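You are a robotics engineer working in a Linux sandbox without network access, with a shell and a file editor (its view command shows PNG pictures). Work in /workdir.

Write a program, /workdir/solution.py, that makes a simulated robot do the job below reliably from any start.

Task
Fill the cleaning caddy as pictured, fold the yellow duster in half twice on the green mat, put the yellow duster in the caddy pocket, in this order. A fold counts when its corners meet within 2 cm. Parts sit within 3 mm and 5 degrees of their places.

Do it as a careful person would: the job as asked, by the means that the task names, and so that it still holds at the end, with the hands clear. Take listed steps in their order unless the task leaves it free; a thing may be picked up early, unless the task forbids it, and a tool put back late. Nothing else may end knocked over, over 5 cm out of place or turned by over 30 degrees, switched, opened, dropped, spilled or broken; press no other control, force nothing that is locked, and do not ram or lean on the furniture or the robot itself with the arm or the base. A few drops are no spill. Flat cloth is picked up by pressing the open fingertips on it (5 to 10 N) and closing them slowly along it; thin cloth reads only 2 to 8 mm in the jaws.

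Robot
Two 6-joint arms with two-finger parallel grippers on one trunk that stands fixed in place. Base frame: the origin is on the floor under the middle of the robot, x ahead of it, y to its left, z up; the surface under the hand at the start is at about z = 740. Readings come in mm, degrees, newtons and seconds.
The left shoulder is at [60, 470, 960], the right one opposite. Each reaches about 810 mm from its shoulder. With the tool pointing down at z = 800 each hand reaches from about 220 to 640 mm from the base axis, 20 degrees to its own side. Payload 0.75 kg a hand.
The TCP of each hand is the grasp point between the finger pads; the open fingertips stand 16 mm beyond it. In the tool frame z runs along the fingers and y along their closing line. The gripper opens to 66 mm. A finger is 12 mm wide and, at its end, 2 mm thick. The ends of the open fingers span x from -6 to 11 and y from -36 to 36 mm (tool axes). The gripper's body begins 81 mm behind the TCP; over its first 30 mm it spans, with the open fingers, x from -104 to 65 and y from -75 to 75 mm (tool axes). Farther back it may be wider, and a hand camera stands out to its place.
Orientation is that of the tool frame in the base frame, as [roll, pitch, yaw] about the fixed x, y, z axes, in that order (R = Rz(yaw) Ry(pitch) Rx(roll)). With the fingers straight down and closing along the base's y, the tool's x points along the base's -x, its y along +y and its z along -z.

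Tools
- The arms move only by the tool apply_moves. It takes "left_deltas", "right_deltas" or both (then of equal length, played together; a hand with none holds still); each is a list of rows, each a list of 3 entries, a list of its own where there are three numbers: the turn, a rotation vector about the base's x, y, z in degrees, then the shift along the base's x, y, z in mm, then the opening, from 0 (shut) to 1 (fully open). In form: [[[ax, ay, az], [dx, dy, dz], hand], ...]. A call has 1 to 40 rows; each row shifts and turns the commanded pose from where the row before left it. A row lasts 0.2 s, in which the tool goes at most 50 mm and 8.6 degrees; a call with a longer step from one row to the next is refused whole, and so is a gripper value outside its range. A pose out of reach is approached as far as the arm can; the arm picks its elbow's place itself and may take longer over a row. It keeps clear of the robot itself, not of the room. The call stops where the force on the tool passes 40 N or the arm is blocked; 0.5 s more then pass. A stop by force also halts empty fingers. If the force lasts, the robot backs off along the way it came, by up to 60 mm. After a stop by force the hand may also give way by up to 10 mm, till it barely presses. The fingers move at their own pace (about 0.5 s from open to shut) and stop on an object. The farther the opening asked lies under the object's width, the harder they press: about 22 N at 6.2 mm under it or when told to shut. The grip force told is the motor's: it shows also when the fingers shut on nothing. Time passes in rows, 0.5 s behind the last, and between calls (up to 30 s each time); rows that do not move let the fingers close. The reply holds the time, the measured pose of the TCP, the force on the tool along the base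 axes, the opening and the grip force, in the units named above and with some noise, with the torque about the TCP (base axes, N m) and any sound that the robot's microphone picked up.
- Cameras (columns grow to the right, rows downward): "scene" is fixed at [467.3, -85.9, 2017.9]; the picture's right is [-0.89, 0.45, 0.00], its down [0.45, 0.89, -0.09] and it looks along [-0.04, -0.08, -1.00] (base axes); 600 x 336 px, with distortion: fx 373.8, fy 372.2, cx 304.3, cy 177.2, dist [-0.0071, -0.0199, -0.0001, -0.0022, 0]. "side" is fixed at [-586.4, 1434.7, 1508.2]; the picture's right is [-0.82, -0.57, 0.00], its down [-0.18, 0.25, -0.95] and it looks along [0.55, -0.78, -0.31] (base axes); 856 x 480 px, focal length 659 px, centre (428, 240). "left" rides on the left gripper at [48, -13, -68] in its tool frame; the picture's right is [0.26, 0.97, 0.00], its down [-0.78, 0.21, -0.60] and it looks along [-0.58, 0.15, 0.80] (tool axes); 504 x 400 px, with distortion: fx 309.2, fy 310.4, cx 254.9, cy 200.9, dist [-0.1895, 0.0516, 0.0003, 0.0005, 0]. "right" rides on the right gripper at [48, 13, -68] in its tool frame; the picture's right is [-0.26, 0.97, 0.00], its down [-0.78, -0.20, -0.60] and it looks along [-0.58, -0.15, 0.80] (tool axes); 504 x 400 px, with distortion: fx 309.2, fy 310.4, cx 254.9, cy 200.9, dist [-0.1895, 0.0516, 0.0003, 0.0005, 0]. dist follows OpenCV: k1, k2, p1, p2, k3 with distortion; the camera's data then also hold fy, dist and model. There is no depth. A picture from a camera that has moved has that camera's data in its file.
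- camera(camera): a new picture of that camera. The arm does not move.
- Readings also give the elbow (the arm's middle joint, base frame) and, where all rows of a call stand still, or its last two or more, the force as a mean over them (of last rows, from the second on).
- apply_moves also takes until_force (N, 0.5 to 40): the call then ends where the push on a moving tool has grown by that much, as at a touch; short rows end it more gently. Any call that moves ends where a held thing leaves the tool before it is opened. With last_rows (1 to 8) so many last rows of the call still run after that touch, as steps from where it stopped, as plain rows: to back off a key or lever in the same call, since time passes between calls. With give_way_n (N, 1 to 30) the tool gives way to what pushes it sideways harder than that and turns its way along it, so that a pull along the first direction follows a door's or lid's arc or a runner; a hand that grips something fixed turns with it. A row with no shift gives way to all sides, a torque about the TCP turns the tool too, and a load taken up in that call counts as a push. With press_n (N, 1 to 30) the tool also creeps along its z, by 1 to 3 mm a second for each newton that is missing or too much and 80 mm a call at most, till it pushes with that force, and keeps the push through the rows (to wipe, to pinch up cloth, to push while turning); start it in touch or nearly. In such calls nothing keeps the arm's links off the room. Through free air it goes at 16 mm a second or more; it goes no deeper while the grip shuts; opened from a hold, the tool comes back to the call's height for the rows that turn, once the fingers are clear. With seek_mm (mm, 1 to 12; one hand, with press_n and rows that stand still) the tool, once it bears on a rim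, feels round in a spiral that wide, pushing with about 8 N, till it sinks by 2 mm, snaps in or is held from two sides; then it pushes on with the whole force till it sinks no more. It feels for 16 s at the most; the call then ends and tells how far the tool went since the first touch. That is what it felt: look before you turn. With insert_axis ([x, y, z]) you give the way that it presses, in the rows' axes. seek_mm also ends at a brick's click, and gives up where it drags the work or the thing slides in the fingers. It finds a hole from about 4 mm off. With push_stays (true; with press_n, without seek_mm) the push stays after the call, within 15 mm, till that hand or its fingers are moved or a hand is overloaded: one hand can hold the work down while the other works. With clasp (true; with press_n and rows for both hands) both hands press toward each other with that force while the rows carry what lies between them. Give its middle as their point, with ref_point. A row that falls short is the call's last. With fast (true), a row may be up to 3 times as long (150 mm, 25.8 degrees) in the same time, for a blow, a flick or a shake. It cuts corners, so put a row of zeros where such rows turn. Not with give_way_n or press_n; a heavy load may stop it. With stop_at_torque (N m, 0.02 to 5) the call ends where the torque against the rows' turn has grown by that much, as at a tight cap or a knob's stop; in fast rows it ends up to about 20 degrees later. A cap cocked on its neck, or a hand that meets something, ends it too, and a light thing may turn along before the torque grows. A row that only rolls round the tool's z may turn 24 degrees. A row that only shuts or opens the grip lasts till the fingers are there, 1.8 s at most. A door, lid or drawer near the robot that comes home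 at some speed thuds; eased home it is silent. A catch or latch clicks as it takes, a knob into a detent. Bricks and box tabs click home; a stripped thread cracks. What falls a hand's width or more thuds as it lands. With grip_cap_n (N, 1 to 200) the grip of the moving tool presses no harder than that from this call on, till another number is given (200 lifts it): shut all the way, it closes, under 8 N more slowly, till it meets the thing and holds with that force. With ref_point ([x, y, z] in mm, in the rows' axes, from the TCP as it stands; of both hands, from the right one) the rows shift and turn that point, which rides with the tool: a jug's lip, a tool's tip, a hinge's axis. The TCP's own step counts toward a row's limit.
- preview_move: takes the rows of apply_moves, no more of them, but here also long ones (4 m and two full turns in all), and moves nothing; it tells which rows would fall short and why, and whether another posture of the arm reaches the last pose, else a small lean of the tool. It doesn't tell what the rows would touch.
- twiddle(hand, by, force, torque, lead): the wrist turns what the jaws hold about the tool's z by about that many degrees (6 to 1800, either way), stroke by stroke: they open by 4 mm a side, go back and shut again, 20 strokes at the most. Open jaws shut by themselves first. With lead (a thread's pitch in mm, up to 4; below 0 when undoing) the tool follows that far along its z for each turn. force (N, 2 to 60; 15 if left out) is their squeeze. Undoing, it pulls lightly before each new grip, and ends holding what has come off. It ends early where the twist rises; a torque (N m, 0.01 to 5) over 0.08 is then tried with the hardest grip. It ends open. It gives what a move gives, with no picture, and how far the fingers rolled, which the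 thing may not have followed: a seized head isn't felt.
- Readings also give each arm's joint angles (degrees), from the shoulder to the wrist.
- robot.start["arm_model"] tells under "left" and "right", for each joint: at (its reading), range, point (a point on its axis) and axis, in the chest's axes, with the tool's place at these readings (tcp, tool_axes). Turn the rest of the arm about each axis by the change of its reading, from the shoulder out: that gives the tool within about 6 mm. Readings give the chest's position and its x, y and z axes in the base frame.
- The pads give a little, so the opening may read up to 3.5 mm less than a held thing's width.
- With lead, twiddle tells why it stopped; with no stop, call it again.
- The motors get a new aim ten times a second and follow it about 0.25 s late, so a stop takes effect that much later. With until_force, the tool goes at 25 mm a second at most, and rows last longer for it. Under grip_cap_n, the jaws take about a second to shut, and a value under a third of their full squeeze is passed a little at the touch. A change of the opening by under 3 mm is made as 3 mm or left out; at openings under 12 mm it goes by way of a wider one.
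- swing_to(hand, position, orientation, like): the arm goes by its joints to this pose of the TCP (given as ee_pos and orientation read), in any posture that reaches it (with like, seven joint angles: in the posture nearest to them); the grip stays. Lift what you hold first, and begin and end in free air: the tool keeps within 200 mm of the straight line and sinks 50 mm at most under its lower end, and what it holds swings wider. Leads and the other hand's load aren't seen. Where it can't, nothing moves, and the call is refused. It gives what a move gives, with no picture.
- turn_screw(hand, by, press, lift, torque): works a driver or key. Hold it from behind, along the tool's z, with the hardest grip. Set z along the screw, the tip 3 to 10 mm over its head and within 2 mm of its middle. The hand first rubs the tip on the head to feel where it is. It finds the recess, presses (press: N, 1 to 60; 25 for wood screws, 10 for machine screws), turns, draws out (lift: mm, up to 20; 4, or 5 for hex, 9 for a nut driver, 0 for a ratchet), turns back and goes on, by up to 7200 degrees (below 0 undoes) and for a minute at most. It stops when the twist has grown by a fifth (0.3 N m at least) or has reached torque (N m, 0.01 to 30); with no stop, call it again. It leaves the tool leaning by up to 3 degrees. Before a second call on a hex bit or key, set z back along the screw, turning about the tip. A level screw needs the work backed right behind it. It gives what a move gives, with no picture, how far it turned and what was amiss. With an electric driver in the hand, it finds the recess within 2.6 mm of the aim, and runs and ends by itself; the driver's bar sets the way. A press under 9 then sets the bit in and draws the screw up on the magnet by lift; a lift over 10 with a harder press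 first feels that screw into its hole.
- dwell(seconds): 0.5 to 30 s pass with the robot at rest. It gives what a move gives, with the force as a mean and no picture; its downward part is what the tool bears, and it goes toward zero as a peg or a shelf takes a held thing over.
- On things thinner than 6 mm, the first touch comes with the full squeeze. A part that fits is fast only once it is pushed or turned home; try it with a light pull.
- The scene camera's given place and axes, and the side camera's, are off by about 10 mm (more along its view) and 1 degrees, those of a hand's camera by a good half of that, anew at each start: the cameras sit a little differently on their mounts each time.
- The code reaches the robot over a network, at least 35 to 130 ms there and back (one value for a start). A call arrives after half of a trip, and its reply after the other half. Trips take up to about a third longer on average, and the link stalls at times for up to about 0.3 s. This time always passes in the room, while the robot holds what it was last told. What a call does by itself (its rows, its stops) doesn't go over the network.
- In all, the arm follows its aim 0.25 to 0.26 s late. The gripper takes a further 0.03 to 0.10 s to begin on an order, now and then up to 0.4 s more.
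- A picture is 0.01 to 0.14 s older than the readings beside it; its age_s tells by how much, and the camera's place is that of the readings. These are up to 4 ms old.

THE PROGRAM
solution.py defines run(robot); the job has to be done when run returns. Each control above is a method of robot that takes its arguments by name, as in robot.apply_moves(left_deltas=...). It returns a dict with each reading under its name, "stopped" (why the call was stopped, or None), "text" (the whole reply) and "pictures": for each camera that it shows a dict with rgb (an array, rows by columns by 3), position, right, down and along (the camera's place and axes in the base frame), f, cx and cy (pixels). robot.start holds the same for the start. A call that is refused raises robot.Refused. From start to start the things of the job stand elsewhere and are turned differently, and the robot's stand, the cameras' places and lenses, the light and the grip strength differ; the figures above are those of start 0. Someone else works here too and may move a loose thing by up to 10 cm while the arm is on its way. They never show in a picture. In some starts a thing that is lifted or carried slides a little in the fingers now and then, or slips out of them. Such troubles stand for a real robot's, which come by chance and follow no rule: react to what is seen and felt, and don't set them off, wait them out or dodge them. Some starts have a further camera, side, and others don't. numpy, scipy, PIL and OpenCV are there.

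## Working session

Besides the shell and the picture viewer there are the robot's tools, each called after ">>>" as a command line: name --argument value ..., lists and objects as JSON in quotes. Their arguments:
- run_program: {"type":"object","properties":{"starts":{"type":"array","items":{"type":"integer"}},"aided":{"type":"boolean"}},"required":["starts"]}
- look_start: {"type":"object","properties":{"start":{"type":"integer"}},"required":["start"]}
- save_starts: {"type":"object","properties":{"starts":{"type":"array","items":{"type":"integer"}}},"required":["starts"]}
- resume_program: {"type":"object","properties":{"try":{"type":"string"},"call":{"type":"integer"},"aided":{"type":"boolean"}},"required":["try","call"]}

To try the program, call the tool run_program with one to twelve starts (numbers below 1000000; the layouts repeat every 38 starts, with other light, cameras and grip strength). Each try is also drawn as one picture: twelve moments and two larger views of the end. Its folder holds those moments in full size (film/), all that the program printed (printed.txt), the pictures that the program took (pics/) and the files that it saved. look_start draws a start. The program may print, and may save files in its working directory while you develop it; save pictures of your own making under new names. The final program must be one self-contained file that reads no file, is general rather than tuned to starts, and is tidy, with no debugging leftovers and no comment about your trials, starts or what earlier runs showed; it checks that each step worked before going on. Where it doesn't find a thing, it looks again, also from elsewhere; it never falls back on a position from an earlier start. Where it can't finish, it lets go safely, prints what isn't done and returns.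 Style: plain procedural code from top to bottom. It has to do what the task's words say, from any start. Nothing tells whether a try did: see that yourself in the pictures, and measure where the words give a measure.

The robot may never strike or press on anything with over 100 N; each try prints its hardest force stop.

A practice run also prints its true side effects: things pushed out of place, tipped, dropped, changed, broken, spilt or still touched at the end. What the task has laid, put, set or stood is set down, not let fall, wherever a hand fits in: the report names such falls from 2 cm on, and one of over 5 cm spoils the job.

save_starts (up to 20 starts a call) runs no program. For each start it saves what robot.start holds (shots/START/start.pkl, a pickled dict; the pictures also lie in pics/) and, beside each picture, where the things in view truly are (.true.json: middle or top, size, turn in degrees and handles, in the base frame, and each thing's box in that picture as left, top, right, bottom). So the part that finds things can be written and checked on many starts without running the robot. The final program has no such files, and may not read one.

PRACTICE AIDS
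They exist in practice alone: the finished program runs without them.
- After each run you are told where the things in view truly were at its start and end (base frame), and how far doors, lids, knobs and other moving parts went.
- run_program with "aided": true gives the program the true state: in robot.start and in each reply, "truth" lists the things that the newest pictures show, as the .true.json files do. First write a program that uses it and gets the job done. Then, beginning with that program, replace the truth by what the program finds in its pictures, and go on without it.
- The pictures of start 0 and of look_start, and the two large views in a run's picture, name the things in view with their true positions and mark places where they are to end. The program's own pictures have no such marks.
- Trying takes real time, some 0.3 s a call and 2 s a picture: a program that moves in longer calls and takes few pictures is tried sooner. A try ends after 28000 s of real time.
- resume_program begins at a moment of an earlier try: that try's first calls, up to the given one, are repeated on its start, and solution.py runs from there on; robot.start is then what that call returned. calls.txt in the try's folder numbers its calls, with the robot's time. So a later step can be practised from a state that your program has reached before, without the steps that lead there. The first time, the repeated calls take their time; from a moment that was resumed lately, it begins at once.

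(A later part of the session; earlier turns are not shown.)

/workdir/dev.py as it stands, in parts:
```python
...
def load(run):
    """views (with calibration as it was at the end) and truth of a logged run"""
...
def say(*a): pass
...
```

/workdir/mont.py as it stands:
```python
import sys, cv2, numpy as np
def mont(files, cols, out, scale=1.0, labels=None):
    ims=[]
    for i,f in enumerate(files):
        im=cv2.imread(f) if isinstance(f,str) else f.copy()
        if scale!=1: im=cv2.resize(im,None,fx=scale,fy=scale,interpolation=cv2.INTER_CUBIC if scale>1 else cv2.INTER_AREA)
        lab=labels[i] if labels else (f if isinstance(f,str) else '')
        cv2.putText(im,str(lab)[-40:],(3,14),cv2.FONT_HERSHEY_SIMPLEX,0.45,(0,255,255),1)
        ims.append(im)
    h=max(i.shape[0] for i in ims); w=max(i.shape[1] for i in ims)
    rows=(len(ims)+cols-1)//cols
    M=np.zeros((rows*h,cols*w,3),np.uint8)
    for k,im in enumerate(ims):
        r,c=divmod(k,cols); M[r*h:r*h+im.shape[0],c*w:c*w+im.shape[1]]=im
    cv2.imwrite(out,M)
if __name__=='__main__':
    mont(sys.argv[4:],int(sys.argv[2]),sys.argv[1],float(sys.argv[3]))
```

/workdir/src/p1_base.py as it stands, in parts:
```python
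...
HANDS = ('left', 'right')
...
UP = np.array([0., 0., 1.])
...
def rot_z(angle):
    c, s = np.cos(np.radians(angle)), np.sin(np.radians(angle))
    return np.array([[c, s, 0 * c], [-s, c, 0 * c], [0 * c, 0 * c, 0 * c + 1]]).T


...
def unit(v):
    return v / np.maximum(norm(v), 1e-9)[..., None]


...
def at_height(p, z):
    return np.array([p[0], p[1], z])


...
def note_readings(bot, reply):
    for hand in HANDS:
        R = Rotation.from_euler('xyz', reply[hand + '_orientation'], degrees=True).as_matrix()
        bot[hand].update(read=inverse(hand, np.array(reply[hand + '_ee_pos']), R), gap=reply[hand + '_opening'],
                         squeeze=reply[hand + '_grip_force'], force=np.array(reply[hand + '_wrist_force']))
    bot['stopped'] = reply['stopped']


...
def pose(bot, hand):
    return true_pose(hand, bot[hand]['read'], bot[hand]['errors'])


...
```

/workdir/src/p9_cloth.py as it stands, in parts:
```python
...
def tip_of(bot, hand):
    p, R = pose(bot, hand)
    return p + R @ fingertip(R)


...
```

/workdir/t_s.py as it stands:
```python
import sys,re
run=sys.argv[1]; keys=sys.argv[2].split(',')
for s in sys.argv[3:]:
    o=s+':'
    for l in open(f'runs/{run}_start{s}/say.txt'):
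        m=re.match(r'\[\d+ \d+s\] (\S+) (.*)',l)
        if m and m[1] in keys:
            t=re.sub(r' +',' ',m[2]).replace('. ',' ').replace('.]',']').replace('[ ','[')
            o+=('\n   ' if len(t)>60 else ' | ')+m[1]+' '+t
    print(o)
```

```bash
cd /workdir && for r in 016 017 018 019 020; do echo "== $r"; for d in $(ls -d runs/${r}_* | head -4); do grep -E "RESULT|first|second" $d/say.txt | cut -c1-150 | tr '\n' ';' | sed 's/\[[0-9]* [0-9]*s\]//g; s/  */ /g; s/\. / /g' | cut -c1-300; echo; done; done; sed -n 1,60p e6.py | cut -c1-170
```

```text
== 016

 RESULT [ 12 -13 8.] [ 7 20 29.] base moved [19 -9 0.] [32 -4 0.];

 RESULT [36 -4 13.] [190 134 -1.] base moved [-11 -1 0.] [25 1 0.];

 RESULT [31 -2 6.] [34 16 3.] base moved [ 8 -7 0.] [20 -4 -1.];

== 017
 RESULT [281 14 0.] [279 25 -1.] base moved [6 2 0.] [4 1 0.]; second 0.5 -8 36 0; RESULT2 [ 13 -63 7.] [ 193 -190 0.] [281 15 0.];

 RESULT [-21 -13 8.] [-38 4 0.] base moved [4 1 0.] [13 1 -1.]; second 0.5 8 50 0; RESULT2 [ 3 -21 16.] [-37 -20 10.] [-19 -15 8.];



== 018
 first 45 40 25; RESULT [-10 -1 7.] [1 4 2.] top 769.0; second 0.4 8 50 0; RESULT2 [ -9 -21 24.] [-5 -7 9.] [-8 -5 5.] max 33 top 776.0; RESULT3 [-10 -25 -13.] [-121 58 -22.] [-114 64 -25.] max 139 top 789.0;

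 first 45 40 25;

 first 12 40 25; RESULT [-3 -3 2.] [ 4 -2 2.] top 757.0; second 0.4 8 50 0; RESULT2 [ -1 -23 15.] [ 0 -7 16.] [-1 -7 2.] max 27 top 780.0;

 first 12 40 25; RESULT [-1 -2 2.] [ 6 -1 2.] top 756.0; second 0.4 8 60 0; RESULT2 [ -7 -41 24.] [ 1 -11 4.] [ 1 -5 2.] max 48 top 779.0;

== 019
 first 12 32 25; RESULT [-8 1 2.] [10 4 0.] top 764.0; second 125 40; RESULT2 [ 22 -247 0.] [ 17 -91 29.] [ 13 -84 28.] max 248 top 784.0; RESULT3 [ -42 -219 12.] [ 8 -75 0.] [ 2 -48 0.] max 223 top 795.0;

 first 6 40 25; RESULT [ 1 -4 2.] [ 3 -3 1.] top 756.0; second 45 40; RESULT2 [ -13 -122 0.] [ 44 -97 1.] [107 -70 0.] max 131 top 775.0; RESULT3 [ 55 -56 0.] [89 1 0.] [101 45 30.] max 115 top 784.0;

 first 12 32 25; RESULT [-3 -1 2.] [ 5 -1 1.] top 756.0; second 25 58; RESULT2 [ 0 -13 -3.] [ 30 -53 -3.] [ 36 -20 -3.] max 61 top 782.0; RESULT3 [-4 1 -2.] [-21 -58 -5.] [ 17 -24 0.] max 62 top 804.0;

 first 6 40 25; RESULT [-0 -3 2.] [ 9 -1 0.] top 756.0; second 25 40; RESULT2 [-35 -98 0.] [ 46 -77 0.] [ 65 -35 2.] max 118 top 780.0;

== 020
 RESULT [-3 -2 2.] [ 6 -2 1.] top 756.0; second flip 0.5 8 42 5 20;

 RESULT [ 0 -3 2.] [ 4 -3 2.] top 757.0; second flip 0.55 8 50 4 0;

 RESULT [ 1 -5 2.] [ 4 -4 1.] top 756.0; second flip 0.65 8 42 5 0;

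 RESULT [-2 -4 2.] [ 4 -2 1.] top 757.0; second S 0.5 6 30 7 0;

STARTS = [25, 63, 101, 139, 6, 44, 82, 120, 24, 62, 100, 138]
#        inset, gap, lean
FIRST = [(25, 40, 0), (25, 56, 25), (45, 40, 25), (12, 40, 25)] * 3
#          share from the open corner, out, gap, lean, smooth
SECOND = [(.4, 8, 50, 0, 1), (.4, 8, 60, 0, 1), (.4, 8, 50, 20, 1), (.3, 8, 50, 0, 1),
          (.4, 8, 60, 0, 1), (.4, 8, 50, 20, 1), (.3, 8, 50, 0, 1), (.4, 8, 50, 0, 1),
          (.4, 8, 50, 20, 1), (.3, 8, 50, 0, 1), (.4, 8, 50, 0, 1), (.4, 8, 60, 0, 1)]
#       side, share, out, gap
THIRD = [('open', .35, 10, 60), ('spine', .5, 10, 60), ('corner', 0, 10, 60)] * 4


def carry_path(hand, a, Ra, b, Rb, shape, count, t0=.15, t1=.75):
    pts = along_curve([a + (b - a) * [s, s, 0] + [0, 0, z] for s, z in shape] + [b], count)
    return [inverse(hand, *touching(p, turn(turn_of(Rb @ Ra.T) * np.clip((i / count - t0) / (t1 - t0), 0, 1)) @ Ra)) for i, p in enumerate(pts)]


def leaned(bot, hand, point, R, towards, lean, gap=20):
    """the tool at a point, its back leaning towards a direction as far as it can up to lean"""
    for angle in range(lean, -46, -5):
        Rl = turn(np.cross(UP, towards) * angle) @ R
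        if joint_room(hand, *touching(point, Rl)) > 3 and clearance(hand, *touching(point + 12 * UP, Rl), gap, obstacles(bot)) > 5:
            break
    say('   lean', hand, angle)
    return Rl


def level_pose(bot, hand, point, across, gap, like):
    """a level pose closing along across, turned like the present one"""
    poses = cloth_poses(bot, hand, point, across, gap)
    same = [t for t in poses if t[1][:, 1] @ like > 0]
    return (same or poses)[0]


def smooth(bot, hand, start, outward, force=3.5, length=50):
    p, R = level_pose(bot, hand, start + outward * 7, outward, 60, pose(bot, hand)[1][:, 1])
    set_grip(bot, hand, 14)
    move(bot, hand, p + 25 * UP, R, 10)
    move(bot, hand, p + 4 * UP, R, 6)
    settle(bot, hand, p + 4 * UP, R, 1.5)
    stages = [(0, 0), (0, .5), (0, 1), (0, 1)] + [(t, 1) for t in np.linspace(0, 1, 8)[1:]] + [(1, 1), (1, .4), (1, 0)]
    play(bot, {hand: [pressing_aim(bot, hand, p + outward * length * t / 2, R, share * force) for t, share in stages]},
         {hand: [(14 + length * t) / FULL_OPENING for t, _ in stages]})
    tell(bot, 'swept')
    move(bot, hand, *raised(hand, *pose(bot, hand), p[2] + 60), 8)


def result(bot, label):
    C = true_corners(bot)
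    say(label, *[(c - C[0]).round() for c in C[1:]], 'max %.0f' % max(norm(a - b) for a in C for b in C), 'top', TRUTH['yellow duster']['top_z'])


def experiment(bot):
    quick_bearings(bot)
    TAG[0] = 'yellow duster 1'
    inset, gap, lean = FIRST[STARTS.index(START)]
    say('first', inset, gap, lean)
    look(bot, 'scene')
    C0 = true_corners(bot)
    u, v = unit(at_height(C0[3] + C0[2] - C0[0] - C0[1], 0)), unit(at_height(C0[0] + C0[3] - C0[1] - C0[2], 0))
    points = {'left': (C0[0] + C0[3]) / 2 - v * inset, 'right': (C0[1] + C0[2]) / 2 + v * inset}
```

```bash
cd /workdir && cat t_c.py; cat e15.py; for r in 027 028; do python3 t_s.py $r cfg,gaps,gaps2,R1,R2,pinch $(ls -d runs/${r}_* | sed 's/.*start//') | cut -c1-260; done
```

```text
"""t_c.py run first last : corners and tips per call"""
from dev import *
run=sys.argv[1]; L=pickle.load(open(f'runs/{run}/log.pkl','rb')); bot=pickle.load(open(f'runs/{run}/bot.pkl','rb'))
f=lambda a:'('+' '.join('%.0f'%x for x in a)+')'
T={}
for e in L:
    T.update({t['name']:t for t in e['reply'].get('truth',[])})
    if int(sys.argv[2])<=e['n']<=int(sys.argv[3]) and e['call']!='camera':
        D=T['yellow duster']; m=T['green mat']['top']
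        C=[at_height(bot['mat'],0)+rot_z(bot['mat'][2])@(np.array(c)-at_height(m,0)) for c in D['own_corners']]
        b={h:dict(errors=bot[h]['errors']) for h in HANDS}; note_readings(b,e['reply'])
        print(e['n'],*[f(c) for c in C],'top %.0f'%D['top_z'],*[h[0]+f(tip_of(b,h))+'g%.0f F%.0f'%(b[h]['gap'],b[h]['force'][2]) for h in HANDS if tip_of(b,h)[2]<950])
def plan2(bot, points, across, leans):
    centre = (points['left'] + points['right']) / 2
    end, t = np.array([380, -55, MAT_TOP]), -135
    ways = {}
    for h, p in points.items():
        e = end + rot_z(t - across) @ at_height(p - centre, 0)
        ways[h] = [(p, across, 0, 0), (p + 125 * UP, across, 0, 30)]
        ways[h] += [(a, b, c, 30 if i < 4 else 5) for lean in leans for i, (a, b, c, _) in enumerate(draping(e, t, lean))]
    return plan_stations(bot, ways, 40)


def experiment(bot):
    k = STARTS.index(START)
    bias1, bias2, inset = (0, 3, 6)[k % 3], (0, 4)[k % 2], (0, 4, 8)[k // 2 % 3]
    say('cfg', bias1, bias2, inset)
    C = first_fold(bot, bias=bias1)
    u, v = axes_of(C)
    near = edge_point(bot, (C[0] + C[1]) / 2 + bias2 * v, u, 5)
    points = {'left': near, 'right': edge_point(bot, near + 130 * u, -u, inset)}
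    say('lip %.0f' % (((C[0] + C[1]) / 2 - points['left']) @ u + 5), 'skew %.0f' % ((C[2] + C[3] - C[0] - C[1]) @ v / 2))
    u = np.cross(v, UP)
    points['right'] = edge_point(bot, near + 130 * u, -u, inset)
    points['left'][2], points['right'][2] = MAT_TOP + 2, MAT_TOP + 4
    leans = (33, 10, 25) if k % 4 < 2 else (25, 10, 33)
    cost, plan = plan2(bot, points, heading(-v), leans)
    say('plan2 %.1f' % cost, *[plan[h][-1, 4:] for h in HANDS], 'apart %.0f' % room_between(plan['left'], plan['right']))
    pinch(bot, {h: pose_at(plan[h][0]) for h in HANDS}, 40)
    say('gaps', *[bot[h]['gap'] for h in HANDS])
    lead(bot, plan, slice(3), 9)
    first = 2
    say('H', (true_corners(bot)[:, 2] - 742).round())
    for k in leans:
        last = first + 6
        lead(bot, plan, slice(first, last), 7)
        T = true_corners(bot)
        say('D', k, (T[:, 0] - T[0, 0])[1:].round(), (T[:, 1] - T[0, 1])[1:].round(), '%.0f' % max(norm(a - b) for a in T for b in T))
        if k != leans[-1]:
            up = {h: np.array([plan[h][last - 1], plan[h][last] + [-60, 0, 0, 0, 0, 0, 0], plan[h][last]]) for h in HANDS}
            lead(bot, up, slice(None), 12)
        first = last
    release(bot, HANDS, np.array([-1., 0, 0]))
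    T = true_corners(bot)
    say('R %.0f' % max(norm(a - b) for a in T for b in T), TRUTH['yellow duster']['top_z'])
    TAG[0] = 'yellow duster 3'
    C = observe(bot, MAT_TOP + 8)
    inspect(bot, 'right', C.mean(0), facing('right', C.mean(0)), 250, obstacles(bot))
101: | gaps 3.3 4.3
139: | gaps 3.4 3.6
25: | gaps 3.4 1.9
44: | gaps 3.7 2.2
6:
   pinch stopped stopped in row 11 (left hand): the held thing left the tool; the commanded pose is now the measured one | gaps 2.0 1.7
63: | gaps 3.5 1.8
100: | cfg 3 0 8 | gaps 3.1 2.7 | gaps 3.6 1.9
101: | cfg 6 0 4 | gaps 3.0 5.0 | gaps 2.0 6.9
139: | cfg 0 4 4 | gaps 2.5 2.2 | gaps 3.9 4.8
24: | cfg 6 0 4 | gaps 1.8 2.2 | gaps 2.0 1.8
25: | cfg 0 0 0 | gaps 2.2 2.2 | gaps 6.2 8.6
44: | cfg 6 4 8 | gaps 4.7 2.8
   pinch stopped stopped in row 13 (right hand): the held thing left the tool; the commanded pose is now the measured one | gaps 2.2 1.9
6: | cfg 3 0 8 | gaps 3.8 2.6 | gaps 3.2 1.7
62: | cfg 0 4 4 | gaps 2.1 2.2
   pinch stopped stopped in row 11 (right hand): the held thing left the tool; the commanded pose is now the measured one | gaps 2.8 8.0
63: | cfg 3 4 0 | gaps 3.5 3.7 | gaps 3.2 4.4
```

```bash
cd /workdir && cat > t_sp.py <<'E'
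"""second pinch: tips relative to the true corners"""
from dev import *
import glob,re
for run in sys.argv[1:]:
  for d in sorted(glob.glob(f'runs/{run}_start*')):
    L=pickle.load(open(d+'/log.pkl','rb')); bot=pickle.load(open(d+'/bot.pkl','rb')); T={}; k=0; prev=None; out=''
    for e in L:
        if e['call']=='apply_moves' and 'left_deltas' in e['kw'] and 'right_deltas' in e['kw']:
            g=[r[2] for r in e['kw']['right_deltas']]
            if g[0]>.55 and g[-1]==0 and len(g)>10 and prev is not None:
                k+=1
                if k==2:
                    D=T['yellow duster']; m=T['green mat']['top']
                    C=np.array([at_height(bot['mat'],0)+rot_z(bot['mat'][2])@(np.array(c)-at_height(m,0)) for c in D['own_corners']])
                    b={h:dict(errors=bot[h]['errors']) for h in HANDS}; note_readings(b,prev['reply'])
                    left=unit(at_height(C[0]+C[3]-C[1]-C[2],0)); o=(C[0]+C[1])/2; away=np.cross(left,UP)
                    if (tip_of(b,'left')+tip_of(b,'right')-2*o)@away<0: away=-away
                    b2={h:dict(errors=bot[h]['errors']) for h in HANDS}; note_readings(b2,e['reply'])
                    for h in HANDS:
                        R=pose(b,h)[1]; tilt=np.degrees(np.arcsin(R[:,2]@away))
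                        out+=' %s a%.0f l%.0f z%.0f tilt%.0f xa%+.0f -> a%.0f l%.0f z%.0f g%.1f |'%(h[0],(tip_of(b,h)-o)@away,(tip_of(b,h)-o)@left,tip_of(b,h)[2]-742,tilt,np.sign(R[:,0]@away),(tip_of(b2,h)-o)@away,(tip_of(b2,h)-o)@left,tip_of(b2,h)[2]-742,b2[h]['gap'])
                    out+=' top %.0f'%D['top_z']
        T.update({t['name']:t for t in e['reply'].get('truth',[])})
        if e['call']=='apply_moves': prev=e
    gs=re.findall(r'gaps (.*)',open(d+'/say.txt').read())
    print(d[5:],out,gs[-2 if run=='032' and len(gs)>2 else -1])
E
python3 t_sp.py 027 028 032
```

```text
027_start101  l a4 l-2 z7 tilt24 xa-1 -> a6 l-2 z3 g3.3 | r a132 l-6 z9 tilt-6 xa-1 -> a130 l-8 z2 g4.3 | top 755 3.3 4.3
027_start139  l a3 l-2 z7 tilt24 xa-1 -> a4 l-2 z3 g3.4 | r a132 l-7 z8 tilt-6 xa-1 -> a130 l-6 z1 g3.6 | top 755 3.4 3.6
027_start25  l a3 l-1 z5 tilt24 xa-1 -> a4 l-3 z3 g3.4 | r a133 l-6 z11 tilt-6 xa-1 -> a129 l-7 z2 g1.9 | top 755 3.4 1.9
027_start44  l a1 l-2 z7 tilt21 xa-1 -> a4 l-2 z2 g3.7 | r a131 l-6 z9 tilt-3 xa-1 -> a131 l-7 z1 g2.2 | top 756 3.7 2.2
027_start6  l a8 l-1 z7 tilt24 xa-1 -> a9 l-3 z4 g19.4 | r a135 l-10 z8 tilt-6 xa-1 -> a134 l-10 z2 g21.2 | top 758 2.0 1.7
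027_start63  l a3 l-2 z8 tilt21 xa-1 -> a4 l-3 z3 g3.5 | r a130 l-8 z8 tilt-3 xa-1 -> a128 l-8 z1 g1.8 | top 756 3.5 1.8
028_start100  l a2 l-2 z7 tilt21 xa-1 -> a3 l-0 z2 g3.6 | r a129 l-2 z8 tilt-0 xa-1 -> a129 l-2 z2 g1.9 | top 755 3.6 1.9
028_start101  l a-12 l-8 z7 tilt21 xa-1 -> a-10 l-10 z3 g2.0 | r a119 l-4 z9 tilt-0 xa-1 -> a118 l-4 z2 g6.9 | top 761 2.0 6.9
028_start139  l a1 l4 z7 tilt21 xa-1 -> a2 l2 z3 g3.9 | r a134 l3 z10 tilt-0 xa-1 -> a132 l3 z1 g4.8 | top 756 3.9 4.8
028_start24  l a-14 l-15 z6 tilt18 xa-1 -> a-12 l-16 z2 g2.0 | r a126 l-9 z9 tilt-0 xa-1 -> a125 l-9 z2 g1.8 | top 760 2.0 1.8
028_start25  l a1 l-2 z8 tilt18 xa-1 -> a2 l-2 z3 g6.2 | r a136 l-1 z10 tilt0 xa-1 -> a136 l-3 z1 g8.6 | top 754 6.2 8.6
028_start44  l a-15 l-11 z8 tilt21 xa-1 -> a-14 l-11 z2 g13.9 | r a118 l-6 z8 tilt-0 xa-1 -> a119 l-6 z2 g12.1 | top 765 2.2 1.9
028_start6  l a-1 l-3 z6 tilt21 xa-1 -> a0 l-3 z2 g3.2 | r a128 l0 z9 tilt0 xa-1 -> a127 l-1 z2 g1.7 | top 755 3.2 1.7
028_start62  l a-1 l1 z8 tilt21 xa-1 -> a1 l2 z3 g20.4 | r a132 l2 z9 tilt0 xa-1 -> a132 l2 z1 g20.3 | top 755 2.8 8.0
028_start63  l a1 l2 z9 tilt18 xa-1 -> a3 l1 z3 g3.2 | r a135 l2 z10 tilt-0 xa-1 -> a133 l4 z1 g4.4 | top 755 3.2 4.4
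032_start101  l a2 l-2 z7 tilt24 xa-1 -> a3 l-4 z3 g3.0 | r a127 l-3 z8 tilt0 xa-1 -> a127 l-3 z2 g6.3 | top 755 3.0 6.3
032_start120  l a-0 l-3 z7 tilt24 xa-1 -> a2 l-4 z4 g12.6 | r a129 l-4 z9 tilt-0 xa-1 -> a129 l-3 z1 g12.2 | top 755 3.4 6.3
032_start139  l a1 l-2 z8 tilt24 xa-1 -> a2 l-4 z3 g6.2 | r a128 l1 z14 tilt-0 xa-1 -> a127 l-1 z1 g5.3 | top 755 6.2 5.3
032_start25  l a3 l-3 z6 tilt24 xa-1 -> a4 l-4 z3 g5.0 | r a131 l-5 z9 tilt-0 xa-1 -> a131 l-6 z1 g7.7 | top 757 5.0 7.7
032_start44  l a-0 l-1 z7 tilt24 xa-1 -> a2 l1 z1 g12.1 | r a130 l-0 z8 tilt0 xa-1 -> a131 l-1 z2 g12.7 | top 754 3.4 3.1
032_start6  l a0 l-2 z7 tilt24 xa-1 -> a1 l-3 z3 g21.8 | r a130 l-3 z9 tilt0 xa-1 -> a129 l-3 z3 g22.0 | top 755 3.5 7.5
032_start63  l a2 l-3 z7 tilt24 xa-1 -> a3 l-5 z3 g18.6 | r a129 l-5 z9 tilt0 xa-1 -> a129 l-5 z1 g16.3 | top 757 3.2 5.5
032_start82  l a-2 l-0 z7 tilt24 xa-1 -> a-0 l-2 z3 g26.1 | r a125 l-3 z8 tilt-0 xa-1 -> a126 l-2 z1 g25.4 | top 754 4.0 0.0
```

```bash
cd /workdir && ls runs/028_start100 runs/032_start101; cat > t_u.py <<'E'
from dev import *
for d in sys.argv[1:]:
    d='runs/'+d; L=pickle.load(open(d+'/log.pkl','rb')); bot=pickle.load(open(d+'/bot.pkl','rb')); k=0
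    for e in L:
        if e['call']=='apply_moves' and 'left_deltas' in e['kw'] and 'right_deltas' in e['kw']:
            g=[r[2] for r in e['kw']['right_deltas']]
            if g[0]>.55 and g[-1]==0 and len(g)>10:
                k+=1
                if k==2:
                    b={h:dict(errors=bot[h]['errors']) for h in HANDS}; note_readings(b,prev['reply'])
                    print(d,e['n'],'tip',tip_of(b,'right').round(),'q',b['right']['read'].round(),'y',pose(b,'right')[1][:,1].round(2))
                    S=np.cumsum([r[1] for r in e['kw']['right_deltas']],0)
                    print('  g',np.round(np.array(g)*66).astype(int)); print('  shift',S[[1,3,5,14,16]].round().tolist(), 'F',e['reply']['right_wrist_force'])
        if e['call']=='apply_moves': prev=e
E
python3 t_u.py 028_start100 028_start6 027_start63 032_start101 032_start25 032_start6
```

```text
runs/028_start100:
bot.pkl
calls.txt
film
film.png
log.pkl
pics
printed.txt
say.txt
solution.py

runs/032_start101:
bot.pkl
calls.txt
film
film.png
log.pkl
pics
printed.txt
say.txt
solution.py
runs/028_start100 23 tip [438. -85. 750.] q [45. 52. 64.  2. 65. 61.] y [ 0.24  0.97 -0.  ]
  g [40 40 40 40 40 40 36 33 29 25 21 18 14  0  0  0  0]
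  shift [[-1.0, 1.0, -7.0], [-4.0, -2.0, -14.0], [-4.0, -2.0, -14.0], [-4.0, -2.0, -14.0], [0.0, 2.0, -3.0]] F [2.0, 2.1, 5.4]
runs/028_start6 21 tip [436. -32. 751.] q [48. 61. 46.  4. 73. 63.] y [0.24 0.97 0.  ]
  g [40 40 40 40 40 40 36 33 29 25 21 18 14  0  0  0  0]
  shift [[-7.0, -7.0, -29.0], [-10.0, -10.0, -37.0], [-10.0, -10.0, -37.0], [-10.0, -10.0, -37.0], [-6.0, -6.0, -25.0]] F [4.0, 5.1, 5.8]
runs/027_start63 20 tip [439. -38. 750.] q [47. 61. 45.  4. 76. 60.] y [ 0.26  0.97 -0.  ]
  g [40 40 40 40 40 40 36 33 29 25 21 18 14  0  0  0  0]
  shift [[-1.0, 0.0, -7.0], [-4.0, -3.0, -16.0], [-4.0, -3.0, -16.0], [-4.0, -3.0, -16.0], [-0.0, 1.0, -3.0]] F [-8.0, -7.8, 2.1]
runs/032_start101 20 tip [436. -28. 750.] q [49. 62. 45.  1. 75. 63.] y [0.28 0.96 0.  ]
  g [40 40 40 40 40 40 36 33 29 25 21 18 14  0  0  0  0]
  shift [[-2.0, 1.0, -7.0], [-4.0, -2.0, -16.0], [-4.0, -2.0, -16.0], [-4.0, -2.0, -16.0], [-1.0, 2.0, -3.0]] F [2.6, 3.0, 5.5]
runs/032_start25 21 tip [440. -32. 751.] q [48. 62. 44.  2. 76. 62.] y [ 0.27  0.96 -0.  ]
  g [40 40 40 40 40 40 36 33 29 25 21 18 14  0  0  0  0]
  shift [[-2.0, 0.0, -7.0], [-4.0, -2.0, -16.0], [-4.0, -2.0, -16.0], [-4.0, -2.0, -16.0], [-1.0, 2.0, -3.0]] F [-4.5, -5.2, 4.2]
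runs/032_start6 26 tip [438. -31. 751.] q [48. 62. 44.  4. 74. 64.] y [ 0.26  0.97 -0.  ]
  g [40 40 40 40 40 40 36 33 29 25 21 18 14  0  0  0  0]
  shift [[0.0, -2.0, -9.0], [-2.0, -4.0, -17.0], [-2.0, -4.0, -17.0], [-2.0, -4.0, -17.0], [1.0, -0.0, -5.0]] F [-6.5, -7.4, 0.5]
```

```bash
cd /workdir && cat dev.py | head -60; cat src/p7_find.py
```

```text
"""offline helpers: exec the src parts into one namespace"""
import glob,pickle,json,sys,numpy as np,cv2
np.set_printoptions(precision=2,suppress=True,linewidth=200)
for f in sorted(glob.glob('/workdir/src/p*.py')): exec(compile(open(f).read(),f,'exec'),globals())
from mont import mont
def fakebot():
    return {'gains':{},**{h:dict(errors=0*ERROR_SPREAD,gap=66.) for h in HANDS}}
def bgr(v): return np.clip(v['rgb'][...,::-1],0,255).astype(np.uint8).copy()
def dots(im,uv,col=(0,0,255),s=1,r=1):
    for u in np.asarray(uv).reshape(-1,2):
        if np.all(np.abs(u)<3000): cv2.circle(im,(int(round((u[0]+.5)*s*16-8)),int(round((u[1]+.5)*s*16-8))),int(r*16),col,-1,cv2.LINE_AA,4)
    return im
def shot(s,cam='scene'):
    st=pickle.load(open(f'/workdir/shots/{s}/start.pkl','rb'))
    T={}
    for c in ('scene','left','right','side'):
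        try:
            for t in json.load(open(f'/workdir/shots/{s}/pics/000_{c}.true.json'))['things']: T[t['name']]=t
        except FileNotFoundError: pass
    return (view_of(fakebot(),cam,st['pictures'][cam]) if cam in st['pictures'] else None),T
def load(run):
    """views (with calibration as it was at the end) and truth of a logged run"""
    L=pickle.load(open(f'/workdir/runs/{run}/log.pkl','rb')); bot=fakebot(); V=[]; T={}
    for e in L:
        if 'bot' in e:
            for h in HANDS: bot[h]['errors']=np.r_[e['bot'][h]['errors'],np.zeros(5)][:17]
            bot['mat']=e['mat']
    for e in L:
        for t in e['reply'].get('truth',[]): T.setdefault(t['name'],t)
        if e['call']=='camera':
            c=e['kw']['camera']
            for h in HANDS: bot[h]['gap']=float(e['bot'][h]['gap'])
            v=view_of(bot,c,e['reply']['pictures'][c]); v['tag']=e['tag']; v['n']=e['n']; v['truth']={t['name']:t for t in e['reply'].get('truth',[])}; V.append(v)
    return bot,V,T,L
def load8(s):
    """run 008 recalibrated with the present code (cached)"""
    import os
    bot,V,T,L=load(f'008_start{s}'); f=f'/workdir/v/cal8_{s}.pkl'
    if not os.path.exists(f):
        calibrate(bot,[v for v in V if v['tag']=='mat'],bot['mat']); pickle.dump(bot,open(f,'wb'))
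    bot=pickle.load(open(f,'rb')); bot['gains']={}
    for v in V:
        if v['camera'] in HANDS: place_camera(v,bot[v['camera']]['errors'])
    return bot,V,T
NAMES=['contact spray can','key polish bottle','swab tube','key brush','head cleaner bottle','fader grease pot','dust blower','cleaning cassette box','screen wipes pack']
def to_cal(bot,T,c):
    """truth point -> calibrated frame"""
    return at_height(bot['mat'],0)+rot_z(bot['mat'][2])@(np.array(c,float)-at_height(T['green mat']['top'],0))
def views9(run,tags=None):
    """views of a logged run with the state at the time"""
    L=pickle.load(open(f'/workdir/runs/{run}/log.pkl','rb')); V=[]; last=None
    for e in L:
        if e['call']=='camera' and (tags is None or e['tag'].startswith(tags)):
            bot=pickle.loads(e['state']); c=e['kw']['camera']
            v=view_of(bot,c,e['reply']['pictures'][c]); v.update(tag=e['tag'],n=e['n'],bot=bot,truth={t['name']:t for t in e['reply'].get('truth',[])}); V.append(v)
    return V
def say(*a): pass
def truth_off(*a): return ''
TAG=['']
def truth_of(*a): return ''


# ---------------------------------------------------------------- looking for things

def middle_of(name, where):
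    return where[0] + where[1][:, 2] * height_of(PARTS[name]) / 2


def is_standing(where):
    return where[1][2, 2] > .7


def other_parts(bot, name):
    return [s for other, where in bot['parts'].items() if other != name for s in part_solids(other, *where)]


def travel(bot, hand, goal, solids, gap=None, rest=0):
    """Take a hand to a pose by a free way, set its opening on the way, and let it rest for some rows."""
    path = route(bot, hand, *goal, solids)
    follow(bot, {hand: path + path[-1:] * rest}, None if gap is None else {hand: [min(gap / FULL_OPENING, 1)]})


def make_way(bot, hand, solids):
    """Park the other hand, unless it is parked."""
    other = HANDS[hand == 'left']
    if norm(pose(bot, other)[0] - parking_pose(other)[0]) > 50:
        park(bot, [other], solids)


def inspect(bot, hand, target, R, distance, solids, blockers=()):
    """A picture of a target, with the tool turned about like R, from a pose that is safe and has it in sight."""
    options = sorted((abs(lean) / 15 + abs(swing) / 25 + 6 * (farther - 1), lean, swing, farther)
                     for lean in range(-48, 49, 12) for swing in range(-60, 61, 20) for farther in (1, 1.2, 1.45, 1.8))
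    best = (-np.inf, None)
    for _, lean, swing, farther in options:
        p, turned = viewpoint(hand, target, distance * farther, rot_z(swing) @ R @ rot_y(lean))
        eye = p + turned @ CAMERA_AT[hand]
        if joint_room(hand, p, turned) > 3 and unit(eye - target)[2] > .55:
            sight = np.linspace(target - 15 * UP, eye, 20)[2:]
            free = clearance(hand, p, turned, FULL_OPENING, solids)
            merit = min(free, distance_to(blockers, sight).min() + 5) if free > 10 else -np.inf
            best = max(best, (merit, (p, turned)), key=lambda option: option[0])
            if merit > 20:
                break
    if best[1] is None:
        raise Trouble('there is no place to look from')
    make_way(bot, hand, solids)
    travel(bot, hand, best[1], solids, gap=FULL_OPENING, rest=2)
    return look(bot, hand)


def facing(hand, target, tilt=0., roll=0.):
    return tool_frame(heading(target - SHOULDER[hand]), tilt, roll)


def on_ground(bot, points):
    """These points at the height of what lies under them: the table, the mat, the duster or the caddy."""
    known = bot['ground'][0]
    distance, nearest = cKDTree(known[:, :2]).query(points[:, :2])
    z = np.where(distance < 15, known[nearest, 2], TABLE)
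    local = ((points - bot['caddy'][0]) @ bot['caddy'][1])[:, :2]
    z[np.all(np.abs(local) < CADDY_HALF, 1)] = TABLE + CADDY_HEIGHT
    z[np.all(np.abs(local - POCKET[:2]) < POCKET_HALF, 1)] = TABLE + CADDY_HEIGHT + POCKET[2]
    return np.c_[points[:, :2], z]


def pin_down(bot, name, views, where):
    """How well pictures bear out a part at rest near a rough pose, from 0 to 1, and its exact pose."""
    p, R = where
    p = at_height(p, on_ground(bot, middle_of(name, where)[None])[0, 2] + lift_of(name, R))
    spread = [8, 8, .5, .7, .7, 10 * ('size' in PARTS[name])] if is_standing(where) else [8, 8, 1.5, 2, 2, 10]
    p, R, in_sight, share = fit_part(name, views, p, R, other_parts(bot, name), spread)
    score = part_score(name, views, p[None], R)[0]
    say('   pin', name, p, 'n %d share %.2f score %.2f' % (in_sight, share, score), truth_off(bot, name, middle_of(name, (p, R))))  # DEV
    return share * (in_sight > 20 and score > .15), (p, R)


def seek_part(bot, name, views, low, high, turns):
    """Search pictures for a part in an area, and note its pose if it is there."""
    score, p, R = search_part(name, views, on_ground(bot, ground(low, high, 5., 0).reshape(-1, 3)), turns)
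    share, where = pin_down(bot, name, views, (p, R)) if score > .15 else (0, None)
    if share > .55:
        bot['parts'][name] = where
    return share > .55


def survey(bot):
    """Look over the left part of the table, from more and more places, until all parts are found."""
    solids, views = unexplored(bot), []
    low, high = bot['mat'][:2] + [-260, -200], bot['mat'][:2] + [400, 660]
    for spots in (((-110, 400), (-110, 230), (30, 270), (190, 300), (170, 420), (20, 420)),
                  ((240, 280), (50, 150), (-100, 60), (50, 530))):
        for spot in spots:
            target = at_height(bot['mat'][:2] + spot, TABLE + 40)
            views.append(inspect(bot, 'left', target, facing('left', target), 330, solids))
        for name in PARTS:
            if name not in bot['parts']:
                seek_part(bot, name, views, low, high, standing_turns(name))
        if len(bot['parts']) == len(PARTS):
            return


def find_again(bot, name):
    """Look for a part, standing or lying, all over the table, beginning where it was last."""
    last = bot['last seen'].get(name, bot['mat'] + [0, 300, 0])
    spots = ground((330, -720), (700, 560), 140., TABLE + 20).reshape(-1, 3)
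    spots = [at_height(last, TABLE + 20)] + sorted(spots, key=lambda spot: norm((spot - last)[:2]))
    solids = obstacles(bot) + unexplored(bot)
    for spot in spots:
        hand = HANDS[int(spot[1] < -40)]
        try:
            views = [inspect(bot, hand, spot, facing(hand, spot, 0, roll), 300, solids) for roll in (-40, 40)]
        except Trouble:
            continue
        for turns in (standing_turns(name) + lying_turns(name), standing_turns(name)):
            if seek_part(bot, name, views, spot[:2] - 150, spot[:2] + 150, turns):
                return
    raise Trouble(f'the {name} cannot be found')


def note_caddy(bot, caddy):
    bot['caddy'] = caddy
    bot['parts'].update({name: seat(caddy, name) for name in bot['filled']})


def find_caddy(bot):
    """Find the caddy in the scene camera's picture, and with an empty right hand take a closer look."""
    park(bot, HANDS, unexplored(bot))
    scene = look(bot, 'scene')
    score, caddy = search_caddy(scene, bot['filled'])
    if score < .3:
        raise Trouble('the caddy cannot be found')
    caddy = fit_caddy([scene], caddy, bot['filled'], reaches=(3, 2))[:2]
    say('caddy score %.2f' % score, caddy[0], truth_off(bot, 'cleaning caddy', caddy[0]))  # DEV
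    if not bot['right']['holds']:
        target = caddy[0] + caddy[1] @ [0, 95, 0]
        views = [inspect(bot, 'right', target, facing('right', target, 10, roll), 250, unexplored(bot)) for roll in (-50, 50)]
        blockers = [s for name in bot['filled'] for s in part_solids(name, *seat(caddy, name))]
        *caddy, in_sight, share = fit_caddy(views, caddy, bot['filled'], blockers)
        say('caddy', caddy[0], in_sight, share, truth_off(bot, 'cleaning caddy', caddy[0]))  # DEV
    note_caddy(bot, tuple(caddy))


def check_caddy(bot, view):
    """Update the caddy's pose from the right hand's picture; false if that shows the caddy to be elsewhere."""
    name, best = bot['right']['holds'], (0, None)
    blockers = other_parts(bot, name) + (part_solids(name, *compose(pose(bot, 'right'), bot['right']['held'])) if name else [])
    for reaches in ((6, 4, 3, 2), (16, 11, 7, 4, 3, 2)):
        p, R, in_sight, share = fit_caddy([view], bot['caddy'], bot['filled'], blockers, (3, 3, .7, .1, .1, .7), reaches)
        say('   caddy', p - bot['caddy'][0], 'n %d share %.2f' % (in_sight, share))  # DEV
        if in_sight < 25:
            return True
        best = max(best, (share, (p, R)), key=lambda fit: fit[0])
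        if share > .8:
            break
    if best[0] > .55:
        note_caddy(bot, best[1])
    return best[0] > .55


def get_bearings(bot):
    """Calibrate the arms and the cameras, and find the mat, the leaflet, the caddy and the parts."""
    bot.update({'leaflet': behind_mat(np.array([400., 0, 0])), 'parts': {}, 'filled': [], 'last seen': {}})
    park(bot, HANDS, unexplored(bot))
    TAG[0] = 'scene'  # DEV
    scene = look(bot, 'scene')
    bot['mat'] = find_mat([scene])
    bot['leaflet'], views = behind_mat(bot['mat']), []
    TAG[0] = 'mat'  # DEV
    for hand in HANDS:
        target = at_height(bot['mat'], MAT_TOP) + [-30, -SENSE[hand] * 50, 0]
        for p, R in most_varied(hand, viewpoints(hand, target, (300, 460), unexplored(bot), .75), 10):
            views.append(look_from(bot, hand, p, R, unexplored(bot)))
        park(bot, [hand], unexplored(bot))
    balance_colours(bot, views + [scene])
    misfit = calibrate(bot, views, bot['mat'])
    align_scene_camera(bot, scene)
    find_ground(bot, scene)
    bot['leaflet'] = fit_leaflet(views + [scene], fit_leaflet([scene], behind_mat(bot['mat'])))
    say('cal %.2f' % np.median(misfit), bot['mat'], 'leaflet', bot['leaflet'][0])  # DEV
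    TAG[0] = 'caddy'  # DEV
    find_caddy(bot)
    TAG[0] = 'survey'  # DEV
    survey(bot)
```

```bash
cd /workdir && cat src/p2_calib.py src/p6_plan.py
```

```text
# ---------------------------------------------------------------- the mat, and calibrating the arms on it

MAT_HALF, MAT_TOP = np.array([180., 190.]), TABLE + 2
MAT_COLOUR = np.array([.59, 1., .70])


def ratios(rgb):
    return (rgb[..., 0] + 1) / (rgb[..., 1] + 1), (rgb[..., 2] + 1) / (rgb[..., 1] + 1)


def is_mat(rgb):
    red, blue = ratios(rgb)
    return (red > .35) & (red < .8) & (blue > .5) & (blue < .9) & (rgb[..., 1] > 35)


def is_duster(rgb):
    red, blue = ratios(rgb)
    return (red > 1.05) & (red < 1.6) & (blue < .42) & (rgb[..., 0] > 60)


def is_wood(rgb):
    red, blue = ratios(rgb)
    return (red > 1.1) & (red < 1.5) & (blue > .45) & (blue < .82) & (rgb[..., 0] > 60)


def ground(low, high, step, z):
    """A level grid of points."""
    x, y = np.meshgrid(np.arange(low[0], high[0], step), np.arange(low[1], high[1], step), indexing='ij')
    return np.stack([x, y, np.full_like(x, z, dtype=float)], -1)


def find_mat(views):
    """The mat's middle and turn (x, y, angle), to a centimetre or two, or None."""
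    grid = ground((100, -600), (900, 500), 5., MAT_TOP)
    votes = np.zeros(grid.shape[:2], np.float32)
    for view in views:
        rgb = sample(view['rgb'], project(view, grid))
        votes += 1. * (is_mat(rgb) | is_duster(rgb)) - is_wood(rgb)
    votes = np.sign(votes)
    around = ground((-300, -300), (301, 301), 5., 0)
    best = (0, None)
    for angle in range(-30, 31, 3):
        outside = np.max(np.abs(around @ rot_z(angle))[..., :2] - MAT_HALF, -1)
        kernel = (1. * (outside < 0) - ((outside > 0) & (outside < 35))).astype(np.float32)
        score = cv2.filter2D(votes, -1, kernel, borderType=cv2.BORDER_CONSTANT) / np.sum(outside < 0)
        if score.max() > max(best[0], .7):
            best = (score.max(), np.r_[grid[np.unravel_index(score.argmax(), score.shape)][:2], angle])
    return best[1]


def mat_outline(view):
    """Rays to where the mat meets the table in a picture, and rays to points just outside these."""
    rgb = view['rgb']
    green = rgb[..., 1] - rgb[..., 0]
    mask = cv2.morphologyEx(is_mat(rgb).astype(np.uint8), cv2.MORPH_OPEN, np.ones((3, 3)))
    contours = cv2.findContours(mask, cv2.RETR_LIST, cv2.CHAIN_APPROX_NONE)[0]
    pixels = np.concatenate([np.ones((1, 2))] + [c[::3, 0] for c in contours if len(c) > 60])
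    smooth = cv2.GaussianBlur(green, (0, 0), 2)
    out = -unit(sample(np.dstack([cv2.Sobel(smooth, -1, 1, 0), cv2.Sobel(smooth, -1, 0, 1)]), pixels))
    across = np.arange(-4, 5.1, .5)
    colours = sample(rgb, pixels[:, None] + out[:, None] * across[:, None])
    good = is_mat(colours[:, 1]) & is_mat(colours[:, 3]) & is_wood(colours[:, -1]) & is_wood(colours[:, -3])
    profile = colours[..., 1] - colours[..., 0]
    share = (profile - profile[:, -2:-1]) / np.maximum(profile[:, 1:2] - profile[:, -2:-1], 1)
    pixels = pixels + out * (across[0] - .25 + .5 * np.clip(share, 0, 1).sum(1))[:, None]
    return rays(view, pixels)[good], rays(view, pixels + out)[good]


def mat_misfit(p, R, outline, mat, sides=None):
    """How far, as an angle seen from a camera, the outline lies from the mat's sides; and which sides these are."""
    frame, middle = rot_z(mat[2]), np.r_[mat[:2], 0]
    normals = np.array([[1., 0], [0, 1], [-1, 0], [0, -1]])
    p, R = (p - middle) @ frame, frame.T @ R
    points = on_level(p, outline[0] @ R.T, MAT_TOP)
    if sides is None:
        outward = on_level(p, outline[1] @ R.T, MAT_TOP) - points
        beyond = points[:, :2] @ normals.T - np.tile(MAT_HALF, 2)
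        sides = np.argmin(np.abs(beyond) + 300 * (unit(outward[:, :2]) @ normals.T < .3), 1)
    half = MAT_HALF[sides % 2]
    sees_flank = normals[sides] @ p[:2] > half
    points = on_level(p, outline[0] @ R.T, np.where(sees_flank, TABLE, MAT_TOP))
    return (np.sum(points[:, :2] * normals[sides], 1) - half) / norm(points - p), sides


def calibrate(bot, views, mat):
    """Fit both arms' joint and camera errors, and the mat's place, to the mat's outline in the hands' pictures."""
    outlines = [mat_outline(view) for view in views]
    spread = np.r_[ERROR_SPREAD, ERROR_SPREAD, 50, 50, 5]
    prior = np.r_[0 * ERROR_SPREAD, 0 * ERROR_SPREAD, mat]
    x = np.r_[bot['left']['errors'], bot['right']['errors'], mat]

    def misfits(x, sides):
        found = []
        for view, outline, side in zip(views, outlines, sides):
            errors = x[:-3].reshape(2, -1)[HANDS.index(view['camera'])]
            found.append(mat_misfit(*camera_pose(view['camera'], view['read'], errors), outline, x[-3:], side))
        return np.concatenate([f[0] for f in found]) * 310, [f[1] for f in found]

    for tolerance in (20, 15, 10, 7, 5, 3, 2, 1.5, 1, 1, .7, .7, .7):
        sides = misfits(x, [None] * len(views))[1]
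        x = refine(lambda x: misfits(x, sides)[0], x, prior, spread, tolerance, 1.)
    (bot['left']['errors'], bot['right']['errors']), bot['mat'] = x[:-3].reshape(2, -1), x[-3:]
    for view in views:
        place_camera(view, bot[view['camera']]['errors'])
    return np.abs(misfits(x, sides)[0])


def balance_colours(bot, views):
    """Take each camera's colour cast off its pictures, these and all later ones, going by the mat's green."""
    for camera in {view['camera'] for view in views}:
        mine = [view for view in views if view['camera'] == camera]
        green = np.concatenate([view['rgb'][is_mat(view['rgb'])] for view in mine])
        gains = np.float32(MAT_COLOUR / np.median(green / green[:, 1:2], 0))
        bot['gains'][camera] = bot['gains'].get(camera, 1) * gains
        for view in mine:
            view['rgb'] *= gains


def align_scene_camera(bot, view):
    """Correct the scene camera's given pose so that it sees the mat where the hands found it."""
    outline, x, spread = mat_outline(view), np.zeros(6), np.array([10., 10, 15, 1, 1, 1])

    def misfits(x, sides=None):
        return mat_misfit(view['p'] + x[:3], turn(x[3:]) @ view['R'], outline, bot['mat'], sides)

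    for tolerance in (20, 10, 5, 3, 2, 1, .7, .5, .5):
        sides = misfits(x)[1]
        x = refine(lambda x: misfits(x, sides)[0] * view['f'][0], x, np.zeros(6), spread, tolerance, .7)
    bot['scene'] = view['p'], view['R'] = view['p'] + x[:3], turn(x[3:]) @ view['R']


# ---------------------------------------------------------------- choosing how to hold a part

PAD = np.array([2.5, 0., 0.])
ROOM_TO_GRIP, ROOM_TO_LET_GO, MIN_STRAIN = 18., 8., .6
CLOTH_TOP, CLOTH_COST = MAT_TOP + 2, 1.5


def obstacles(bot, but=None):
    parts = [s for name, where in bot['parts'].items() if name != but for s in part_solids(name, *where)]
    return furniture(bot) + caddy_solids(bot['caddy']) + parts


@cache
def grips_on(name):
    """Ways to hold a part: the tool's pose in the part's frame, the width between the pads, and a cost.

    A box is best held near the end that faces the hand's camera. Taken askew, it turns as the pads close.
    """
    part, found = PARTS[name], []
    length, width = part['size'][:2] if 'size' in part else (0, part['width'])
    best = min(0, 25 - length / 2)
    sides = [(0, width, offset, abs(offset - best) / 12) for offset in {best, 0, min(0, 14 - length / 2), -best}]
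    sides += [(0, width, min(0, 14 - length / 2) - 8, 3.5)]
    if 'size' in part:
        sides += [(skew, width, best, abs(skew) / 4) for skew in (-35, -20, 20, 35)]
        sides += [(90, length, 0, 1)] * (length < FULL_OPENING - 10)
    for towards, width, offset, extra in sides:
        for tilt in (-30, -15, 0, 10, 20, 30, 40, 46, 51, 55, 59, 64, 90):
            for height in part['hold']:
                R = tool_frame(towards, tilt)
                p = np.array([offset, 0, height]) - R @ PAD
                if distance_to(part_solids(name, np.zeros(3), np.eye(3)), p + BODY['right'] @ R.T).min() > 7:
                    found.append({'at': (p, R), 'width': width, 'cost': extra + (tilt / 35) ** 2 + (tilt < 0) + height / 80,
                                  'gap': min(width + ROOM_TO_GRIP + abs(wrap(towards, 90)) / 2, FULL_OPENING)})
    return sorted(found, key=lambda grip: grip['cost'])


def spins_of(name):
    """The turns about its own axis that leave a part as it is."""
    return [(np.zeros(3), rot_z(angle)) for angle in range(0, 360, 180 if 'size' in PARTS[name] else 15)]


def strain(hand, p, R):
    """A cost for the posture at a pose and just above it; infinite where the arm can't take them."""
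    room = min(joint_room(hand, p, R), joint_room(hand, p + 30 * UP, R) + 2)
    if room < 2:
        return np.inf
    q = inverse(hand, p, R)
    return 8 / room + (q[3] / 70) ** 2 + (q[5] / 170) ** 2


def crowding(hand, p, R, gap, solids):
    """A cost for how near the hand passes to things on its way straight down to a pose."""
    points = np.concatenate([finger_points(gap), BODY[hand]]) @ R.T
    near = [s for s in solids if distance_to([s], p) < 280]
    free = distance_to(near, np.array([raised(hand, p, R, p[2] + rise)[0] + points for rise in (0, 25, 55)])).min()
    return np.inf if free < 1.5 else 8 / min(free, 20) - .4


def best_reach(hand, name, where, at, gap, solids):
    """The lowest cost of holding a part at a pose, with the tool at a pose in its frame; and the tool's pose for that."""
    poses = [compose(compose(where, spin), at) for spin in spins_of(name)]
    best = (np.inf, None)
    for cost, i in sorted((strain(hand, *candidate), i) for i, candidate in enumerate(poses)):
        if cost >= best[0]:
            break
        cost += crowding(hand, *poses[i], gap, solids)
        if cost < best[0]:
            best = (cost, poses[i])
    return best


def plan_carry(bot, hand, name, start, ends, known):
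    """The cheapest way for a hand to carry a part to one of these (cost, pose) ends: cost, grip, tool's pose, end.

    The costs of letting go at the ends are kept in a dict, for other calls with the same hand and ends.
    """
    solids, best = obstacles(bot, name), (np.inf, None, None, None)
    for i, grip in enumerate(grips_on(name)):
        if grip['cost'] + ends[0][0] + MIN_STRAIN >= best[0]:
            break
        cost, tool = best_reach(hand, name, start, grip['at'], grip['gap'], solids)
        for j, (extra, end) in enumerate(ends):
            so_far = grip['cost'] + cost + extra
            if so_far < best[0] and (i, j) not in known:
                known[i, j] = best_reach(hand, name, end, grip['at'], grip['width'] + ROOM_TO_LET_GO, solids)[0]
            if so_far < best[0] and so_far + known[i, j] < best[0]:
                best = (so_far + known[i, j], grip, tool, end)
    return best


def find_ground(bot, view):
    """Points between the arms, each with its height and the radius of the even surface around it."""
    grid = ground(bot['mat'][:2] - [215, 400], bot['mat'][:2] + [180, 400], 4., MAT_TOP)
    rgb, radius = sample(view['rgb'], project(view, grid)), np.zeros(grid.shape[:2])
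    on_mat = np.max(np.abs((grid - at_height(bot['mat'], 0)) @ rot_z(bot['mat'][2]))[..., :2] - MAT_HALF, -1) < 0
    cloth = cv2.morphologyEx(np.uint8(is_duster(rgb)), cv2.MORPH_CLOSE, np.ones((7, 7))) > 0
    for z, even in ((TABLE, ~on_mat & ~cloth), (MAT_TOP, on_mat & ~cloth), (CLOTH_TOP, cloth)):
        grid[even, 2] = z
        radius += 4 * cv2.distanceTransform(np.pad(np.uint8(even), 1), cv2.DIST_L2, 5)[1:-1, 1:-1]
    bot['ground'] = grid[::3, ::3].reshape(-1, 3), radius[::3, ::3].ravel()


def meeting_places(bot, name, lying):
    """Free poses for a part within both arms' reach, each with the cost of taking it on from there to its hole."""
    part, (points, radius) = PARTS[name], bot['ground']
    size = height_of(part) / 2 if lying else max(part['foot'])
    free = distance_to(obstacles(bot, name)[1:], points + 20 * UP) - size
    far = np.max([norm((points - SHOULDER[hand])[:, :2]) for hand in HANDS], 0)
    rank = np.where((radius > size + 7) & (free > 35), np.maximum(far, 570) - np.minimum(free, 90), np.inf)
    rank += CLOTH_COST * 50 * (points[:, 2] > MAT_TOP)
    ends, known = [], {}
    while len(ends) < 8 and np.isfinite(rank.min()):
        p = points[rank.argmin()]
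        rank[norm(points - p) < 45] = np.inf
        for angle in (0, 45, 90, 135) if 'size' in part or lying else [0]:
            R = rot_z(angle + 150) @ rot_y(90) @ rot_z(90) if lying else rot_z(angle)
            where = (p + UP * lift_of(name, R) - R[:, 2] * [1, 1, 0] * height_of(part) / 2, R)
            cost = plan_carry(bot, 'right', name, where, [(0, seat(bot['caddy'], name))], known)[0]
            ends.append((min(cost, 30) + CLOTH_COST * (p[2] > MAT_TOP), where))
    return sorted(ends, key=lambda end: end[0])
```

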